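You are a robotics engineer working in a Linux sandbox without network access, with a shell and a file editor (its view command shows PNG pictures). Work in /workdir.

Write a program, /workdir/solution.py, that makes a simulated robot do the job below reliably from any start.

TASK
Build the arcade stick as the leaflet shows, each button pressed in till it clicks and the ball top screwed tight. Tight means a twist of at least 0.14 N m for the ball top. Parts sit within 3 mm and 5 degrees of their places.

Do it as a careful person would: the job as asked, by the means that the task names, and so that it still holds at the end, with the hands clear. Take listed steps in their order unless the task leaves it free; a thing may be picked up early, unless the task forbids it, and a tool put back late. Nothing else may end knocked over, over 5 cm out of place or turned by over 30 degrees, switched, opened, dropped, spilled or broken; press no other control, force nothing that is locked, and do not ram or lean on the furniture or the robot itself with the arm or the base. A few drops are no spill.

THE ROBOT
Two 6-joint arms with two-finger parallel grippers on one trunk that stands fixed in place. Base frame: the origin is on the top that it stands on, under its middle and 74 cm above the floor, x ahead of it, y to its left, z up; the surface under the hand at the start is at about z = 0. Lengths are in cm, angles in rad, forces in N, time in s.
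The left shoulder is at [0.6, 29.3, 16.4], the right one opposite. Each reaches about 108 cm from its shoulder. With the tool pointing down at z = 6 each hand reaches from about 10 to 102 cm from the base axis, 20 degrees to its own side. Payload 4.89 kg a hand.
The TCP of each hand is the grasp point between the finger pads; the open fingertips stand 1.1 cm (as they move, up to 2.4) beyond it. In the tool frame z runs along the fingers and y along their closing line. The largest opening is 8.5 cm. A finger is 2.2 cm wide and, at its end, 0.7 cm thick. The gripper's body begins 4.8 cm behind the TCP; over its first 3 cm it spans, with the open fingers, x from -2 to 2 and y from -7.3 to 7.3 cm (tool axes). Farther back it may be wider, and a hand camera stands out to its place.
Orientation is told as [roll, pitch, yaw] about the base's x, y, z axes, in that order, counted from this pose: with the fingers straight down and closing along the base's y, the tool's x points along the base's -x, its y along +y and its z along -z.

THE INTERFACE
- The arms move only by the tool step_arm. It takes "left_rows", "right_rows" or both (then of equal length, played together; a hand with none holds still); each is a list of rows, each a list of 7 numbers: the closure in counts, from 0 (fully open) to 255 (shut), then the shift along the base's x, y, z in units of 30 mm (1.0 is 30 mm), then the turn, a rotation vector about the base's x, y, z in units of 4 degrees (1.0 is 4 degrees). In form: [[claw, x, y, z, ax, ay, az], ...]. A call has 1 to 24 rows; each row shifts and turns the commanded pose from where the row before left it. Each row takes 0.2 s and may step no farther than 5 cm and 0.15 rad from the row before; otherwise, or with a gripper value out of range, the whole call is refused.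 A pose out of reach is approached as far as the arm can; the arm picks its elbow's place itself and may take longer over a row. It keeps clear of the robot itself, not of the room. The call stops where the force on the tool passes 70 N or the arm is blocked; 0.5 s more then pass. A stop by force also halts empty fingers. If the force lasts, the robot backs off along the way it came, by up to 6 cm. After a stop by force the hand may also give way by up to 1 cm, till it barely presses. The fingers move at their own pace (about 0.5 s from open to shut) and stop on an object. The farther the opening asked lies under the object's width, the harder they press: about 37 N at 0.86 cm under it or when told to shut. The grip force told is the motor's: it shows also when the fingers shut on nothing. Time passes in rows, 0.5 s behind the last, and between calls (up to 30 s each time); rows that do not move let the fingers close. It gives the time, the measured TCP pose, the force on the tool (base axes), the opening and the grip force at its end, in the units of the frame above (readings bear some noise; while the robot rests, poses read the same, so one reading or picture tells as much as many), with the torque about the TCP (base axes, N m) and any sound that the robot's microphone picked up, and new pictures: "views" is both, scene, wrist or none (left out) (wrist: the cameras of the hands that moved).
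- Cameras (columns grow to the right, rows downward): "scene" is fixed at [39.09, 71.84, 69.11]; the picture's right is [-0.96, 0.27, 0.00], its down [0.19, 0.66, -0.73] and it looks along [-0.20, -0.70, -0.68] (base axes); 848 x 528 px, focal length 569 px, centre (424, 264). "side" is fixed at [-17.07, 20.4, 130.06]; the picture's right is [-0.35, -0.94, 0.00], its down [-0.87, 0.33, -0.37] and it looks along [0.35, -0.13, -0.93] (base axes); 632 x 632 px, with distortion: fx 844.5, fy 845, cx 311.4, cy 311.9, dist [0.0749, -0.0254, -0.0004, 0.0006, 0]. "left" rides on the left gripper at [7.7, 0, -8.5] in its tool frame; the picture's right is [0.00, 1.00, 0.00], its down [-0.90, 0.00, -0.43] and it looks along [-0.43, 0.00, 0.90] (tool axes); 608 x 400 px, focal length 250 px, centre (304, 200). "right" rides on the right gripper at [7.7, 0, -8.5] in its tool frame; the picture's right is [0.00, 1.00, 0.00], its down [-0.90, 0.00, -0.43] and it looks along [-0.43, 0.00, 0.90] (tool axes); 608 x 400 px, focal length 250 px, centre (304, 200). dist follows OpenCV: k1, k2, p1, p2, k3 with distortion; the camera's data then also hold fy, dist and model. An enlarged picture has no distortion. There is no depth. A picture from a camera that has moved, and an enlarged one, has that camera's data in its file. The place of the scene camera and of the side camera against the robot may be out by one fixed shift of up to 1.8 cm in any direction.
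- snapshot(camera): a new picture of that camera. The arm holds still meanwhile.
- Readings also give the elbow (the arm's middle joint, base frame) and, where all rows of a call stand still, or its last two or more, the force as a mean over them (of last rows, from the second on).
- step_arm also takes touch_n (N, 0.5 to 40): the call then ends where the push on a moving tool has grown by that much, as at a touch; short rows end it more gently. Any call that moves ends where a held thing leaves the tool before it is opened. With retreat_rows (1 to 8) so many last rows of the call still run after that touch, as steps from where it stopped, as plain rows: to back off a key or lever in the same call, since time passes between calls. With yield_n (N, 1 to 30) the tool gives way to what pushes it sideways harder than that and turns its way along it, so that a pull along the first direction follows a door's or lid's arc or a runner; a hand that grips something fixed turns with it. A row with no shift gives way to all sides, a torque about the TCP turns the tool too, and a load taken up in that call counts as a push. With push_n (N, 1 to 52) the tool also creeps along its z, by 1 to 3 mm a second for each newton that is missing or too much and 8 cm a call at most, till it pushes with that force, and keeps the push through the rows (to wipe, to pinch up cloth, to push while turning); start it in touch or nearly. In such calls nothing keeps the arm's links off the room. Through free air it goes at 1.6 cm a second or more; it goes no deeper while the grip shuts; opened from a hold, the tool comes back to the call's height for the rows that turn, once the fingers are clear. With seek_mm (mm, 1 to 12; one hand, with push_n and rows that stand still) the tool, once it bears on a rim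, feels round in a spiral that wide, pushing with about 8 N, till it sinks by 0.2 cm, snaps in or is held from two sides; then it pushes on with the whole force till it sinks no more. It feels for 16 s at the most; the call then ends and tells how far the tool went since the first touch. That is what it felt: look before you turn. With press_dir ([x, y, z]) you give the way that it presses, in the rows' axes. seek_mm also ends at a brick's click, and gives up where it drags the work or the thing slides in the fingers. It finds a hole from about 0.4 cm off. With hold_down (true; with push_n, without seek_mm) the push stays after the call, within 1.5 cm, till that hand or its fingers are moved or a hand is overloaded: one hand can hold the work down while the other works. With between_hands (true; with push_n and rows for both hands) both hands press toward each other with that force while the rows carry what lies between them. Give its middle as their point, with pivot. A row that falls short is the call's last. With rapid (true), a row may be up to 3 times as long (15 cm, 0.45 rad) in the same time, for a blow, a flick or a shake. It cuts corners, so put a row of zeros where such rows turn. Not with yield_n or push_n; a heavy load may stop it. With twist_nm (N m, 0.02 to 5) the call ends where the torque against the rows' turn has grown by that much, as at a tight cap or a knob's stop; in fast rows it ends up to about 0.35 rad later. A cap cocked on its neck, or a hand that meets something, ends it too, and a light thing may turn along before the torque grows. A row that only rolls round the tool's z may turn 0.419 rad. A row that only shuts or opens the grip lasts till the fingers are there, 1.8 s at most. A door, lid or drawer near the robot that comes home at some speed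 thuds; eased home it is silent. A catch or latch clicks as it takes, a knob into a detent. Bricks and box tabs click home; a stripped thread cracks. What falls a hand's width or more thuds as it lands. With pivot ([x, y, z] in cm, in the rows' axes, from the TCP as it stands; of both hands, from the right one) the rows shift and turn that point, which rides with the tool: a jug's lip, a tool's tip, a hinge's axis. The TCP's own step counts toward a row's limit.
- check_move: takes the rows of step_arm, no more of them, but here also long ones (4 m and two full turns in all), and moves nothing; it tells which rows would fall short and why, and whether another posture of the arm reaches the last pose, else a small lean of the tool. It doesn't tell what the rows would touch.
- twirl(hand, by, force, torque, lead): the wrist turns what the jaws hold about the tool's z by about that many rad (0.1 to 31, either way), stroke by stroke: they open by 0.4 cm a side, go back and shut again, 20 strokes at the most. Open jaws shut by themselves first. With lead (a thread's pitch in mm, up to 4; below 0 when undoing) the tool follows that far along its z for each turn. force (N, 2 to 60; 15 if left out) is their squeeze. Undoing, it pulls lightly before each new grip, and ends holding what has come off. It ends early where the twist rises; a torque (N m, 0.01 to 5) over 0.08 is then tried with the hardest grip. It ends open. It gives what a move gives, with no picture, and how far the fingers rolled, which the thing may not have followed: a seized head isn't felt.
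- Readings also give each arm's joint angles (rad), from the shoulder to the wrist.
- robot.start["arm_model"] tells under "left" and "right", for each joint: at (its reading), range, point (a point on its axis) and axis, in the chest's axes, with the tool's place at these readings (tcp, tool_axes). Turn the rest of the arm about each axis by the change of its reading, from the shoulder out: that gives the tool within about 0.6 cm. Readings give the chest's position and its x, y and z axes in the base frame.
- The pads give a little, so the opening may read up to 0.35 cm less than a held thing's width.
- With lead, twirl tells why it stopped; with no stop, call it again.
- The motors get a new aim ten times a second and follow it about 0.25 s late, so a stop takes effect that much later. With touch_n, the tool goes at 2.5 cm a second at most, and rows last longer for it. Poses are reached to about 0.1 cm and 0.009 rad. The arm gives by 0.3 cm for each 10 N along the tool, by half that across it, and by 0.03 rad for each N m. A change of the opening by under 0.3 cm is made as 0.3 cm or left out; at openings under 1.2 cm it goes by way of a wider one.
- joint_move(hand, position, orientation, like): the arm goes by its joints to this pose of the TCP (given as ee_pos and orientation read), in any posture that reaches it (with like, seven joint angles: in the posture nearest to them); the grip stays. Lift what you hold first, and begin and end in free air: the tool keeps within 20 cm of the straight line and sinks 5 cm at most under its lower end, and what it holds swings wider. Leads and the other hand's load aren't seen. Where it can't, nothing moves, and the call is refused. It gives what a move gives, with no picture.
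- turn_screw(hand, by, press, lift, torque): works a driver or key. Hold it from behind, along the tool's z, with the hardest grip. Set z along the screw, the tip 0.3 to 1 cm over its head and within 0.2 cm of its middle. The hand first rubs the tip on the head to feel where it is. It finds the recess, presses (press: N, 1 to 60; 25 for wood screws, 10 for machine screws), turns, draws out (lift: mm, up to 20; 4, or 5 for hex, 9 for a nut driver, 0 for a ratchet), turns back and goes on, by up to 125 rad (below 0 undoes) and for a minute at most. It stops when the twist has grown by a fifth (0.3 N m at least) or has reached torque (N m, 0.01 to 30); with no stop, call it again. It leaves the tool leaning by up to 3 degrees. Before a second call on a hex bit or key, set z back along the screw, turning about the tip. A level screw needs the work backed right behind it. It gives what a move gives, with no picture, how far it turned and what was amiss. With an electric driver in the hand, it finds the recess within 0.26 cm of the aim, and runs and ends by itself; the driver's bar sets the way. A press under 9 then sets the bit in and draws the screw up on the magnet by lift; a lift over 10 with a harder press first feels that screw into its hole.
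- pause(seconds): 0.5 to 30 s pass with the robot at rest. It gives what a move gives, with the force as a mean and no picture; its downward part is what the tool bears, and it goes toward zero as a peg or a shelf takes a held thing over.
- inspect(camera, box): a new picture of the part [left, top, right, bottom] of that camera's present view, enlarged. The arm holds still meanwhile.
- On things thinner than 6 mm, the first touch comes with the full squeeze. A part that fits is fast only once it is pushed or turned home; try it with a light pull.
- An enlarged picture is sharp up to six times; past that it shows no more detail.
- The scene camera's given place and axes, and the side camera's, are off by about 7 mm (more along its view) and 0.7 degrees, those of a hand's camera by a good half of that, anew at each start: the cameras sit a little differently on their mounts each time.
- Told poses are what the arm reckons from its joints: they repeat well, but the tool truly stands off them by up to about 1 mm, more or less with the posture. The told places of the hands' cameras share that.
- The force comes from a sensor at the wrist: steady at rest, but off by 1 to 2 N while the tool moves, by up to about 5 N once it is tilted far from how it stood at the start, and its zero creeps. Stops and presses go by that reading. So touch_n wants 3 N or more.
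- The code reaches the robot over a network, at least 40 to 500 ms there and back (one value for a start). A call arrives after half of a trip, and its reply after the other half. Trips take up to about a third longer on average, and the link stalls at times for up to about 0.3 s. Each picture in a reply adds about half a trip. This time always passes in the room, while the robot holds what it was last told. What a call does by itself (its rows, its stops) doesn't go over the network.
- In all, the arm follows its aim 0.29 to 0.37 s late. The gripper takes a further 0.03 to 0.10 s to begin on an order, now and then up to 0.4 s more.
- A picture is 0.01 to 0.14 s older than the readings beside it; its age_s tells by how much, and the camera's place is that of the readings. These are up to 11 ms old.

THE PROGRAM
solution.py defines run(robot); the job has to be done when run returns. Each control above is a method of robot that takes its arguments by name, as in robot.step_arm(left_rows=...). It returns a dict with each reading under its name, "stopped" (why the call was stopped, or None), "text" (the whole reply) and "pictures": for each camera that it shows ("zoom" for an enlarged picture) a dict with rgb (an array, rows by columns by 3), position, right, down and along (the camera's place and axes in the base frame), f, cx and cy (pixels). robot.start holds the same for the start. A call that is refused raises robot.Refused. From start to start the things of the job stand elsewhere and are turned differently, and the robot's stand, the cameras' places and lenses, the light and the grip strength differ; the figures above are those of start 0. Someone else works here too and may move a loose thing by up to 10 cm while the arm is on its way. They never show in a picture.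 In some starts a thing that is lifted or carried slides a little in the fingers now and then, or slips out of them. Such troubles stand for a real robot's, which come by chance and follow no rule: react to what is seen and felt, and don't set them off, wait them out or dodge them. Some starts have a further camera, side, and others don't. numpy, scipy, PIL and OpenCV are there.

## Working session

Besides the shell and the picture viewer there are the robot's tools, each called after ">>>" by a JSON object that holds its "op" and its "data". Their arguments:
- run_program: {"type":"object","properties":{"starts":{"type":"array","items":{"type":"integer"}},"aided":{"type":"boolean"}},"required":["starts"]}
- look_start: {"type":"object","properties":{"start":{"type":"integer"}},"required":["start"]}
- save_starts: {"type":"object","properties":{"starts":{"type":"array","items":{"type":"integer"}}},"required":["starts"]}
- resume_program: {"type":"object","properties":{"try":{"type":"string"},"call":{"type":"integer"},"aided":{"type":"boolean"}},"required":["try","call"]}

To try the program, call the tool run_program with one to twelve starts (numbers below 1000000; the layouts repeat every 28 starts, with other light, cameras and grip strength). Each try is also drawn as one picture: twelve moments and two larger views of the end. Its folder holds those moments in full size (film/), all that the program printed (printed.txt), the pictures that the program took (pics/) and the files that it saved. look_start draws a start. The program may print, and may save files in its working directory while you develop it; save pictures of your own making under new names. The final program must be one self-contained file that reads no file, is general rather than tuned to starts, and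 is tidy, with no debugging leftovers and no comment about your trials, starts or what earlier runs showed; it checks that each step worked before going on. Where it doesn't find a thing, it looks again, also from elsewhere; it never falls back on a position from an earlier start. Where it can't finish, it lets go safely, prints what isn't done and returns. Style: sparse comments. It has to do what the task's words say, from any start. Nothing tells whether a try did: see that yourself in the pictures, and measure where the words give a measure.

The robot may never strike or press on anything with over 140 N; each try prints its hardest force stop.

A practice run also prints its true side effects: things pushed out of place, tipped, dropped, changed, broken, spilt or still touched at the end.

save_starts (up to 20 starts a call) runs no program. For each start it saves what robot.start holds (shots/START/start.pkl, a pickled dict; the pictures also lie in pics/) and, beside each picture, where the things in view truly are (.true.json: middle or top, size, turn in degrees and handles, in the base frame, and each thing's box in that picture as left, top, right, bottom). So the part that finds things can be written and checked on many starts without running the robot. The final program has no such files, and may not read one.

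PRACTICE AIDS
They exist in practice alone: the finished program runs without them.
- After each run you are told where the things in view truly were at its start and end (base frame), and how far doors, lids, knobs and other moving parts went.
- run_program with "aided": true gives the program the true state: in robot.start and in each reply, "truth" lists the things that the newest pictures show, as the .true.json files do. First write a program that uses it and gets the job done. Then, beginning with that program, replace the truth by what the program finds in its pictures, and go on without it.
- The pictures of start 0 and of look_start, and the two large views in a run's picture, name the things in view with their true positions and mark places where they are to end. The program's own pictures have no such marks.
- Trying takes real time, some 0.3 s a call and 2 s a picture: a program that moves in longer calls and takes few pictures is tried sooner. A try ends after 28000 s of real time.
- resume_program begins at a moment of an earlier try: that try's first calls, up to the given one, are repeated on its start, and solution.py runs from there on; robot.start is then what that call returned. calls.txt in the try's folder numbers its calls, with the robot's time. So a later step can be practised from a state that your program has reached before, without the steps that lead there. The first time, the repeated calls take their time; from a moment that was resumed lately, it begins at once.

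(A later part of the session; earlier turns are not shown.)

```bash
cd /workdir && ls && ls dev runs && cat dev/v1.py
```

```text
__pycache__
dev
pics
runs
shots
solution.py
start0
view
dev:
ba0.pkl
ba0.py
ba1.py
ba2.pkl
ba2.py
base.py
c1.py
cal0.pkl
clean.py
dbg.py
leaf.py
mk.sh
mont.py
ov.py
rect.py
shape.py
t_det.py
tools.py
v1.py
v2.py

runs:
003_start0
004_start0
005_start0
006_start0
007_start0
007_start3
007_start9
008_start0
"""Builds the arcade stick: eight buttons, then the shaft sleeve, the dust washer and the ball top.

Lengths are in cm. Things are found by fitting their edges in the hand cameras' pictures.
"""
from dataclasses import dataclass

import cv2
import numpy as np
from scipy.optimize import least_squares
from scipy.spatial.transform import Rotation

UP = np.array([0.0, 0.0, 1.0])
TOOL_DOWN = np.diag([-1.0, 1.0, -1.0])
PANEL_Z = 5.2
TRAY_Z = 0.4
SHAFT_TOP = 8.6
SHAFT = (-7.8, -0.6)
SEAT_Z = 3.0
BENCH = ((2.0, -58.0), (48.0, 58.0))


@dataclass(frozen=True)
class Shape:
    """A turned part, measured up from its foot. Without drums it is a ball."""
    width: float
    height: float
    tips_at: float      # where the fingertips go when it is gripped
    drums: tuple = ()   # (radius, bottom, top), the body first
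    rings: tuple = ()   # (radius, height) of the edges that show


def button_shape(radius):
    body, rim, cap = radius - 0.195, radius - 0.079, radius - 0.395
    return Shape(2 * radius, 3.1, 1.85, ((body, 0.06, 2.15), (rim, 2.15, 2.5), (cap, 2.5, 2.86)),
                 ((body, 0.06), (radius, 2.15), (rim, 2.5), (cap, 2.5), (cap, 2.86)))


LARGE = button_shape(1.65)
SMALL = button_shape(1.35)
SLEEVE = Shape(1.27, 2.4, 1.1, ((0.635, 0.0, 2.4),), ((0.635, 0.0), (0.635, 2.4), (0.495, 2.4)))
WASHER = Shape(3.8, 0.2, -0.3, ((1.87, 0.0, 0.2),), ((1.89, 0.0), (1.87, 0.2), (0.725, 0.2)))
BALL = Shape(3.45, 3.325, 0.7)


@dataclass(frozen=True)
class Part:
    name: str
    shape: Shape
    place: tuple
    hue: float = None


# The leaflet's order, and each part's place on the panel (x away from the lever, y toward the label).
PARTS = (
    Part("small white button", SMALL, (-1.4, 5.8)),
    Part("small teal button", SMALL, (2.0, 5.8), 184),
    Part("large red button", LARGE, (0.8, 0.8), 2),
    Part("large yellow button", LARGE, (4.4, 2.0), 51),
    Part("large green button", LARGE, (8.1, 1.8), 130),
    Part("large blue button", LARGE, (0.4, -3.1), 221),
    Part("large orange button", LARGE, (4.0, -1.9), 26),
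    Part("large purple button", LARGE, (7.7, -2.1), 271),
    Part("shaft sleeve", SLEEVE, SHAFT),
    Part("dust washer", WASHER, SHAFT),
    Part("ball top", BALL, SHAFT, 2),
)
BUTTONS = PARTS[:8]


# ---------------------------------------------------------------- geometry

def turn(vector):
    return Rotation.from_rotvec(vector).as_matrix()


def yawed(angle):
    return turn([0.0, 0.0, angle])


def unit(vector):
    return vector / np.maximum(np.linalg.norm(vector, axis=-1, keepdims=True), 1e-9)


def at(point, z):
    return np.array([point[0], point[1], z], float)


def wrapped(angle):
    return (angle + np.pi) % (2 * np.pi) - np.pi


def tip_reach(opening):
    """How far the fingertips stand beyond the TCP."""
    return float(np.interp(opening, [0, 1.2, 2.2, 3.2, 4.2, 5.2, 6.5, 8.5],
                           [2.4, 2.43, 2.4, 2.34, 2.22, 2.05, 1.77, 1.07]))


@dataclass
class Pose:
    origin: np.ndarray
    axes: np.ndarray

    def out(self, local):
        return self.origin + np.asarray(local, float) @ self.axes.T

    def into(self, world):
        return (np.asarray(world, float) - self.origin) @ self.axes

    def times(self, other):
        return Pose(self.out(other.origin), self.axes @ other.axes)

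    def relative(self, other):
        return Pose(self.into(other.origin), self.axes.T @ other.axes)

    @property
    def tilt(self):
        return float(np.arccos(np.clip(self.axes[2, 2], -1, 1)))

    @property
    def yaw(self):
        return float(np.arctan2(self.axes[1, 0], self.axes[0, 0]))


def standing(point, z):
    return Pose(at(point, z), np.eye(3))


def circle(centre, radius, spacing):
    angle = np.linspace(0, 2 * np.pi, max(12, int(2 * np.pi * radius / spacing)), endpoint=False)
    radial = np.stack([np.cos(angle), np.sin(angle), 0 * angle], 1)
    return np.asarray(centre, float) + radius * radial, np.cross(UP, radial)


def line(start, end, spacing):
    start, end = np.asarray(start, float), np.asarray(end, float)
    count = max(1, int(np.linalg.norm(end - start) / spacing))
    points = start + np.outer((np.arange(count) + 0.5) / count, end - start)
    return points, np.tile(unit(end - start), (count, 1))


def joined(edges):
    return np.concatenate([e[0] for e in edges]), np.concatenate([e[1] for e in edges])


def behind(shape, points, eye, margin):
    """Which points the part hides from the eye; all in the part's frame."""
    ray = eye - points
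    if shape is BALL:
        start = points - (shape.height - shape.width / 2) * UP
        t = np.clip(-(start * ray).sum(1) / (ray * ray).sum(1), 0, 1)
        return np.linalg.norm(start + t[:, None] * ray, axis=1) < shape.width / 2 + margin
    rise = np.where(np.abs(ray[:, 2]) < 1e-6, 1e-6, ray[:, 2])
    nearest = -(points[:, :2] * ray[:, :2]).sum(1) / np.maximum((ray[:, :2] ** 2).sum(1), 1e-9)
    hidden = np.zeros(len(points), bool)
    for radius, bottom, top in shape.drums:
        ends = (np.array([[bottom - margin], [top + margin]]) - points[:, 2]) / rise
        enter, leave = np.maximum(ends.min(0), 0), ends.max(0)
        t = np.clip(nearest, enter, leave)
        gap = np.linalg.norm(points[:, :2] + t[:, None] * ray[:, :2], axis=1)
        hidden |= (enter < leave) & (gap < radius + margin)
    return hidden


def part_edges(shape, pose, eye, spacing=0.1):
    """Points and tangents on the edges of a part that the eye sees."""
    eye = pose.into(eye)
    spacing *= min(1.0, shape.width / 2.5)
    if shape is BALL:
        radius = shape.width / 2
        centre = (shape.height - radius) * UP
        sight, sine = unit(eye - centre), radius / np.linalg.norm(eye - centre)
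        across = unit(np.cross(sight, [0.3, 1.0, 0.1]))
        frame = np.stack([across, np.cross(sight, across), sight])
        points, tangents = circle(radius * sine * UP, radius * np.sqrt(1 - sine ** 2), spacing)
        return pose.out(centre + points @ frame), tangents @ frame @ pose.axes.T
    edges = [circle(z * UP, radius, spacing) for radius, z in shape.rings]
    radius, bottom, top = shape.drums[0]
    bearing, distance = np.arctan2(eye[1], eye[0]), np.hypot(eye[0], eye[1])
    for side in (-1, 1) if distance > radius * 1.2 else ():
        angle = bearing + side * np.arccos(radius / distance)
        rim = radius * np.array([np.cos(angle), np.sin(angle)])
        edges.append(line(at(rim, bottom), at(rim, top), spacing))
    points, tangents = joined(edges)
    seen = ~behind(shape, points, eye, -0.006)
    return pose.out(points[seen]), tangents[seen] @ pose.axes.T


def panel_edges(filled, spacing):
    """The panel's print, rim and open holes, in the case's frame (z = 0 on the panel)."""
    edges = [circle(at(b.place, 0), b.shape.width / 2 - 0.12, spacing) for b in BUTTONS if b not in filled]
    centre = at(SHAFT, 0)
    edges.append(circle(centre, 2.7, spacing * 1.5))
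    for quarter in range(4):
        corners = centre + np.array([[3.05, -0.53, 0], [3.92, 0, 0], [3.05, 0.53, 0]]) @ yawed(quarter * np.pi / 2)
        for start, end in zip(corners, np.roll(corners, 1, 0)):
            edges.append(line(0.88 * start + 0.12 * end, 0.12 * start + 0.88 * end, spacing * 0.7))
    for y in (-4.9, -5.85, -8.15, 8.15):
        edges.append(line([-12, y, 0], [12, y, 0], spacing * 4))
    for x in (-12.65, 12.65):
        edges.append(line([x, -4.5, 0], [x, 7.5, 0], spacing * 4))
    return joined(edges)


# ---------------------------------------------------------------- pictures

def edge_field(image, blur, floor):
    """The edges' normals as doubled angles, with a length near 1 on a clear edge; and their strength."""
    smooth = cv2.GaussianBlur(np.sqrt(image.astype(np.float32) / 255 + 0.02), (0, 0), blur)
    gx, gy = (cv2.Sobel(smooth, cv2.CV_32F, dx, 1 - dx, scale=blur / 8) for dx in (1, 0))
    strength = (gx * gx + gy * gy).sum(2)
    field = np.dstack([(gx * gx - gy * gy).sum(2), 2 * (gx * gy).sum(2)])
    return field / (strength + floor ** 2)[..., None], np.sqrt(strength)


def sample(image, pixels):
    flat = pixels.astype(np.float32).reshape(len(pixels), -1, 2)
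    values = cv2.remap(image, flat[..., 0], flat[..., 1], cv2.INTER_LINEAR)
    return values.reshape(pixels.shape[:-1] + image.shape[2:])


def doubled(normals):
    return np.stack([normals[:, 0] ** 2 - normals[:, 1] ** 2, 2 * normals[:, 0] * normals[:, 1]], 1)


class View:
    """A hand camera's picture, with the camera's place put right by its mount error."""

    def __init__(self, picture, mount, tool, opening):
        self.rgb = picture["rgb"]
        self.f = float(picture["f"])
        self.centre = np.array([picture["cx"], picture["cy"]], float) - 0.5
        axes = np.stack([picture["right"], picture["down"], picture["along"]], 1)
        self.told = Pose(np.array(picture["position"], float), Rotation.from_matrix(axes).as_matrix())
        self.tool, self.opening = tool, opening
        self.covers = []
        self.fields = {}
        self.remount(mount)

    def remount(self, mount):
        self.camera = self.told.times(Pose(mount[:3], turn(mount[3:])))
        self.eye = self.camera.origin

    def project(self, points):
        local = self.camera.into(points)
        return self.centre + self.f * local[..., :2] / np.maximum(local[..., 2:], 0.5)

    def on_plane(self, pixels, z):
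        flat = (np.asarray(pixels, float) - self.centre) / self.f
        rays = np.concatenate([flat, np.ones(flat.shape[:-1] + (1,))], -1) @ self.camera.axes.T
        return self.eye + rays * (z - self.eye[2]) / np.minimum(rays[..., 2:], -1e-3)

    def scale(self, point):
        """Pixels a centimetre at that point."""
        return self.f / max(self.camera.into(point)[2], 3.0)

    def field(self, blur):
        if blur not in self.fields:
            self.fields[blur] = edge_field(self.rgb, blur, 0.012)
        return self.fields[blur]

    def sees(self, points, covers=True):
        """Which points lie in the picture and not behind the hand or what it holds."""
        pixels = self.project(points)
        seen = ((pixels > 3) & (pixels < np.array(self.rgb.shape[1::-1]) - 4)).all(1)
        local = self.tool.into(points)
        ray = self.tool.into(self.eye) - local
        ray[np.abs(ray) < 1e-6] = 1e-6
        half, tip = self.opening / 2, tip_reach(self.opening)
        boxes = [((-3.8, -4.0, -14), (3.8, 4.0, -7.0))]
        for side in (-1, 1):
            for depth, inner, outer, back, front in ((1.22, half + 0.03, half + 0.9, tip - 4, tip + 0.12),
                                                     (0.95, half + 0.5, half + 1.7, tip - 5, tip - 0.8),
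                                                     (2.1, half - 0.1, half + 2.6, tip - 7, tip - 3.5),
                                                     (2.1, 1.0, half + 4.5, -9, tip - 6.0)):
                low, high = sorted((side * inner, side * outer))
                boxes.append(((-depth, low, back), (depth, high, front)))
        for low, high in boxes:
            a, b = (low - local) / ray, (high - local) / ray
            seen &= np.maximum(np.minimum(a, b).max(1), 0) > np.maximum(a, b).min(1)
        for shape, pose in self.covers if covers else ():
            seen &= ~behind(shape, pose.into(points), pose.into(self.eye), 0.1)
        return seen

    def outline(self, points, tangents, covers=True):
        """The seen points, their pixels and their normals in the picture."""
        seen = self.sees(points, covers)
        points = points[seen]
        pixels = self.project(points)
        along = unit(self.project(points + 0.02 * tangents[seen]) - pixels)
        return points, pixels, np.stack([-along[:, 1], along[:, 0]], 1)

    def find_edges(self, pixels, normals, reach):
        """For each pixel, the offset along its normal to the best edge within reach, and a weight."""
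        blur = 1.0 if reach < 7 else 2.0
        field, strength = self.field(blur)
        steps = np.arange(-reach - blur, reach + blur + 0.01, blur / 2)
        track = pixels[:, None] + steps[:, None] * normals[:, None]
        agree = np.clip((sample(field, track) * doubled(normals)[:, None]).sum(2), 0, 1)
        power = sample(strength, track)
        peak = (power[:, 1:-1] >= power[:, :-2]) & (power[:, 1:-1] > power[:, 2:])
        merit = peak * (agree ** 3 * power ** 0.3 * np.exp(-(steps / reach) ** 2))[:, 1:-1]
        rows, best = np.arange(len(pixels)), merit.argmax(1) + 1
        before, here, after = (power[rows, best + k] for k in (-1, 0, 1))
        shift = np.clip((after - before) / np.maximum(2 * (2 * here - before - after), 1e-9), -0.5, 0.5)
        weight = (merit[rows, best - 1] > 0) * np.clip(agree[rows, best] * 1.6 - 0.5, 0, 1)
        return steps[best] + shift * blur / 2, weight

    def best_shift(self, pixels, normals, reach):
        """The shift of a whole outline, within reach, that lays it best on the picture's edges."""
        blur = 1.0 if reach < 16 else 2.0
        grid = np.arange(-reach, reach + 0.01, max(blur, reach / 20))
        shifts = np.stack(np.meshgrid(grid, grid), -1).reshape(-1, 2)
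        keep = slice(None, None, max(1, len(pixels) // 120))
        values = sample(self.field(blur)[0], pixels[keep, None] + shifts)
        return shifts[(values * doubled(normals[keep])[:, None]).sum((0, 2)).argmax()]


@dataclass
class Fit:
    pose: Pose
    quality: float = 0.0
    count: int = 0
    matches: tuple = None


def fit_edges(view, model, pose, slack, search=0.0, frame=None, covers=True):
    """Moves a pose until the model's edges lie on the picture's.

    slack says how freely it may shift along and turn about the frame's axes.
    """
    frame = np.eye(3) if frame is None else frame
    slack = np.maximum(slack, 1e-5)
    moved = np.zeros(6)
    fit = Fit(pose)
    for stage, reach in enumerate(([search] if search else []) + [0.2, 0.12, 0.08, 0.05, 0.05, 0.0]):
        points, pixels, normals = view.outline(*model(fit.pose), covers)
        if len(points) < 15:
            return Fit(pose)
        scale = view.scale(points.mean(0))
        if search and stage == 0:
            offsets, weight = normals @ view.best_shift(pixels, normals, reach * scale), np.ones(len(points))
        else:
            offsets, weight = view.find_edges(pixels, normals, max(2.0, (reach or 0.05) * scale))
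        if not reach:
            close = weight * (np.abs(offsets) < max(0.9, 0.03 * scale))
            matches = fit.pose.into(points), pixels + offsets[:, None] * normals, normals, close
            return Fit(fit.pose, float(close.mean()), len(points), matches)
        arms = points - fit.pose.origin
        motions = [np.tile(axis, (len(points), 1)) for axis in frame.T] + [np.cross(axis, arms) for axis in frame.T]
        slopes = np.stack([((view.project(points + 1e-3 * m) - pixels) * normals).sum(1) / 1e-3 for m in motions], 1)
        noise, step = max(0.5, 0.25 * reach * scale), np.zeros(6)
        for round_ in range(5):
            trust = weight / (1 + ((offsets - slopes @ step) / (noise * max(1, 3 - round_))) ** 2)
            weighted = slopes.T * trust * min(1.0, 30 / len(points)) / noise ** 2
            step = np.linalg.solve(weighted @ slopes + np.diag(slack ** -2), weighted @ offsets - moved / slack ** 2)
        moved += step
        fit = Fit(Pose(fit.pose.origin + frame @ step[:3], turn(frame @ step[3:]) @ fit.pose.axes))


def fit_part(view, shape, pose, slack, search=0.0, frame=None):
    return fit_edges(view, lambda p: part_edges(shape, p, view.eye), pose, slack, search, frame, covers=False)
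```

```bash
cd /workdir && cat dev/v2.py && cat dev/dbg.py && cat dev/mk.sh
```

```text
def fit_case(view, pose, filled, slack, search=0.0):
    points, tangents = panel_edges(filled, 0.15)
    seated = [(b.shape, standing(b.place, SEAT_Z - PANEL_Z)) for b in BUTTONS if b in filled]

    def model(case):
        eye = case.into(view.eye)
        edges = [(points, tangents)] + [part_edges(shape, place, eye, 0.5) for shape, place in seated]
        local, along = joined(edges)
        seen = local[:, 2] > -0.1
        for shape, place in seated:
            seen &= ~behind(shape, place.into(local), place.into(eye), -0.01)
        return case.out(local[seen]), along[seen] @ case.axes.T

    return fit_edges(view, model, pose, slack, search)


class Chart:
    """A picture redrawn as a level plane seen from above; rows run along x, columns along y."""

    def __init__(self, view, z, density):
        corners = view.on_plane(np.array([[0, 0], [1, 0], [0, 1], [1, 1]]) * view.rgb.shape[1::-1], z)
        low = np.maximum(corners[:, :2].min(0), BENCH[0])
        high = np.maximum(np.minimum(corners[:, :2].max(0), BENCH[1]), low + 5)
        x, y = np.meshgrid(*(np.arange(a, b, 1 / density) for a, b in zip(low, high)), indexing="ij")
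        self.points = np.dstack([x, y, np.full_like(x, z)])
        self.density = density
        finer = view.scale(view.on_plane(np.array(view.rgb.shape[1::-1]) / 2, z)) / density
        self.rgb = sample(cv2.GaussianBlur(view.rgb, (0, 0), max(0.3, 0.35 * finer)), view.project(self.points))
        seen = view.sees(self.points.reshape(-1, 3)).reshape(x.shape)
        self.seen = cv2.erode(seen.astype(np.uint8), np.ones((3, 3), np.uint8)) > 0

    def field(self, spread):
        return cv2.GaussianBlur(edge_field(self.rgb, 0.8, 0.012)[0] * self.seen[..., None], (0, 0), spread)

    def match(self, field, points, tangents):
        """How well an outline about each point of the chart lies on the edges."""
        cells = np.round(points[:, :2] * self.density).astype(int)
        half = np.abs(cells).max()
        stencil = np.zeros((2 * half + 1, 2 * half + 1, 2), np.float32)
        np.add.at(stencil, tuple((cells + half).T), doubled(tangents[:, :2] * [1, -1]) / len(points))
        return sum(cv2.filter2D(field[..., k], -1, stencil[..., k], borderType=cv2.BORDER_CONSTANT) for k in (0, 1))

    def mean(self, image, radius):
        half = int(np.ceil(radius * self.density))
        disc = (np.hypot(*np.mgrid[-half:half + 1, -half:half + 1]) <= radius * self.density).astype(np.float32)
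        return cv2.filter2D(image.astype(np.float32), -1, disc / disc.sum())

    def peaks(self, score, least, count):
        score, found = np.where(self.seen, score, -1.0), []
        while len(found) < count and score.max() > least:
            point = self.points[np.unravel_index(score.argmax(), score.shape)]
            found.append((float(score.max()), point))
            score[np.linalg.norm(self.points - point, axis=2) < 2.2] = -1
        return found


def search_case(view, filled):
    chart = Chart(view, PANEL_Z, 4)
    field = chart.field(0.9)
    points, tangents = panel_edges((), 0.25)
    guesses = []
    for angle in np.radians(np.arange(0, 360, 4)):
        axes = yawed(angle)
        score = chart.match(field, points @ axes.T, tangents @ axes.T)
        guesses.append((score.max(), Pose(chart.points[np.unravel_index(score.argmax(), score.shape)], axes)))
    guesses.sort(key=lambda guess: -guess[0])
    fits = [fit_case(view, pose, filled, [0.5, 0.5, 0.4, 0.005, 0.005, 0.04], 0.4) for _, pose in guesses[:4]]
    return max(fits, key=lambda fit: fit.quality * min(fit.count, 300))


def colour_share(rgb, part):
    """1 where a pixel has the part's colour."""
    hue, saturation, value = np.moveaxis(cv2.cvtColor(rgb.astype(np.float32) / 255, cv2.COLOR_RGB2HSV), -1, 0)
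    if part.hue is None:
        return (saturation < 0.22) | (value < 0.2)
    near = np.abs((hue - part.hue + 180) % 360 - 180) < (11 if part.hue < 200 else 20)
    return near & (saturation > (0.36 if part.hue > 100 else 0.42)) & (value > 0.1)


def over_case(view, case, points, margin=0.0):
    """Which points lie on the panel as the camera sees them."""
    local = case.into(view.on_plane(view.project(points), PANEL_Z))
    return (np.abs(local[..., :2]) < np.array([13.0, 8.5]) + margin).all(-1)


def spot(view, part, case, z=TRAY_Z, count=4):
    """Likely places of a part's middle, with their scores, the best first."""
    shape, radius = part.shape, part.shape.width / 2
    chart = Chart(view, z + (1.2 if shape is WASHER else 0.7 * shape.height), 8)
    chart.seen &= over_case(view, case, chart.points) == (z >= PANEL_Z)
    colour = colour_share(chart.rgb, part) & chart.seen
    if shape is WASHER:
        field = chart.field(0.8)
        outer, inner = (chart.match(field, *circle((0, 0, 0), r, 0.1)) for r in (radius, 0.7))
        return chart.peaks((0.7 * outer + 0.3 * inner) * chart.mean(colour, radius), 0.15, count)
    if part.hue is None:
        light = (chart.rgb.max(2) if shape is SLEEVE else chart.rgb.min(2)).astype(np.uint8)
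        ratio = (light + 8.0) / (cv2.medianBlur(light, 41 if shape is SLEEVE else 61) + 8.0)
        colour = colour * np.clip((0.85 - ratio) / 0.35 if shape is SLEEVE else (ratio - 1.05) / 0.3, 0, 1)
    core, near, far = (chart.mean(colour, r) for r in (0.8 * radius, radius + 1, radius + 2))
    around = (far * (radius + 2) ** 2 - near * (radius + 1) ** 2) / (2 * radius + 3)
    return chart.peaks(core - 2 * around + 0.2 * near, 0.2, count)


def has_colour(view, part, pose):
    shape = part.shape
    inside = [circle(z * UP, 0.3 * shape.width, 0.2) for z in (0.5 * shape.height, 0.85 * shape.height)]
    pixels = view.project(pose.out(joined(inside)[0]))
    return colour_share(sample(view.rgb, pixels[None]), part).mean() > 0.4


# ---- practice only
import functools, time as _time, pickle as _pickle
np.set_printoptions(precision=2, suppress=True, linewidth=200)
_log = open("log.txt", "w")
_state = {"depth": 0, "pic": 0, "truth": {}, "t": 0, "call": 0}
def _say(*a):
    _log.write("%3d %4.0f " % (_state["call"], _state["t"]) + " " * _state["depth"] + " ".join(str(x) for x in a) + "\n"); _log.flush()
def _fmt(x):
    if isinstance(x, Pose): return "P(%s ax%s yaw%.1f)" % (x.origin, x.axes[:, 2].round(3).tolist(), np.degrees(x.yaw))
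    if isinstance(x, Fit): return "%s q%.2f n%d" % (_fmt(x.pose), x.quality, x.count)
    if isinstance(x, Part): return x.name
    if isinstance(x, Shape): return "w%.1f" % x.width
    if isinstance(x, View): return "v%d" % getattr(x, "n", -1)
    if isinstance(x, Hand): return x.side
    if isinstance(x, (tuple, list)): return "(" + ", ".join(_fmt(y) for y in x) + ")"
    if isinstance(x, float): return "%.2f" % x
    return str(x)
class _Robot:
    def __init__(s, r): s._r = r; s.start = r.start; s.Refused = r.Refused
    def __getattr__(s, k):
        f = getattr(s._r, k)
        def call(**kw):
            o = f(**kw); _state["call"] += 1; _state["t"] = o.get("t", _state["t"])
            for t in o.get("truth", []) or []: _state["truth"][t["name"]] = t
            if k in ("inspect", "snapshot"): return o
            extra = [l[:260] for l in o["text"].split("\n") if not l.startswith(("left_", "right_", "chest", "t:", "left joints", "right joints"))]
            extra = [l.split(";")[0].replace("the force on the tool changed by as much as was asked", "touch") if l.startswith("stopped in") else l for l in extra]
            side = kw.get("hand") or ("left" if "left_rows" in kw else "right")
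            opts = {a: b for a, b in kw.items() if not a.endswith("_rows")}
            if (extra or opts) and side + "_ee_pos" in o: _say(k, opts, o[side + "_ee_pos"], "F", o[side + "_force"], "w", o[side + "_width"], "g", o[side + "_gripper_force"], extra)
            elif extra: _say(k, extra)
            return o
        return call
def _wrap(cls, name, after=None):
    f = getattr(cls, name)
    @functools.wraps(f)
    def g(s, *a, **k):
        _say(">", name, *[_fmt(x) for x in a if isinstance(x, (Part, Hand))]); _state["depth"] += 1
        try: r = f(s, *a, **k)
        except Setback as e:
            _say("SETBACK", e); raise
        finally: _state["depth"] -= 1
        if r is not None or after: _say("<", name, _fmt(r), after(s, *a) if after else "")
        return r
    setattr(cls, name, g)
def _tr(s, p=None, *a):
    t = _state["truth"].get(p.name if isinstance(p, Part) else "arcade stick case")
    return "TRUE %s tilt %s z%s yaw %s" % (t["centre"], t["tilt"], t["foot_top_z"], t["yaw"]) if t else ""
for _n, _f in list(vars(Builder).items()):
    if callable(_f) and _n not in ("__init__", "view_from", "bring", "hand_for", "use", "note_places", "identify", "follow_case", "clearance", "seat", "obstacles", "reachable", "tool_for"):
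        _wrap(Builder, _n, {"calibrate": lambda s: "%s rms %.3f %s %s" % (s.hand.mount * [1, 1, 1, 100, 100, 100], getattr(s, "rms", 0), _fmt(s.case), _tr(s)), "locate": _tr, "check_hold": _tr, "fit": _tr}.get(_n))
_look = Hand.look
def _look2(s, *a, **k):
    v = _look(s, *a, **k); _state["pic"] += 1; v.n = _state["pic"]; v.drawn = 0
    cv2.imwrite("v%03d.png" % v.n, v.rgb[..., ::-1])
    _pickle.dump(dict(f=v.f, centre=v.centre, told=(v.told.origin, v.told.axes), mount=s.mount, tool=(v.tool.origin, v.tool.axes), opening=v.opening, truth=dict(_state["truth"]), call=_state["call"]), open("v%03d.pkl" % v.n, "wb"))
    return v
Hand.look = _look2
_fit_edges = fit_edges
def fit_edges(view, model, pose, slack, search=0.0, *a, **k):
    r = _fit_edges(view, model, pose, slack, search, *a, **k)
    _say("fit", _fmt(view), _fmt(r), "d", r.pose.origin - pose.origin)
    return r
_run = run
def run(robot):
    _run(_Robot(robot))
cd /workdir; cat dev/v1.py dev/v2.py dev/c1.py > dev/clean.py
if [ "$1" = clean ]; then cp dev/clean.py solution.py; else cat dev/clean.py dev/dbg.py $1 > solution.py; fi
python3 -m py_compile solution.py; date
```

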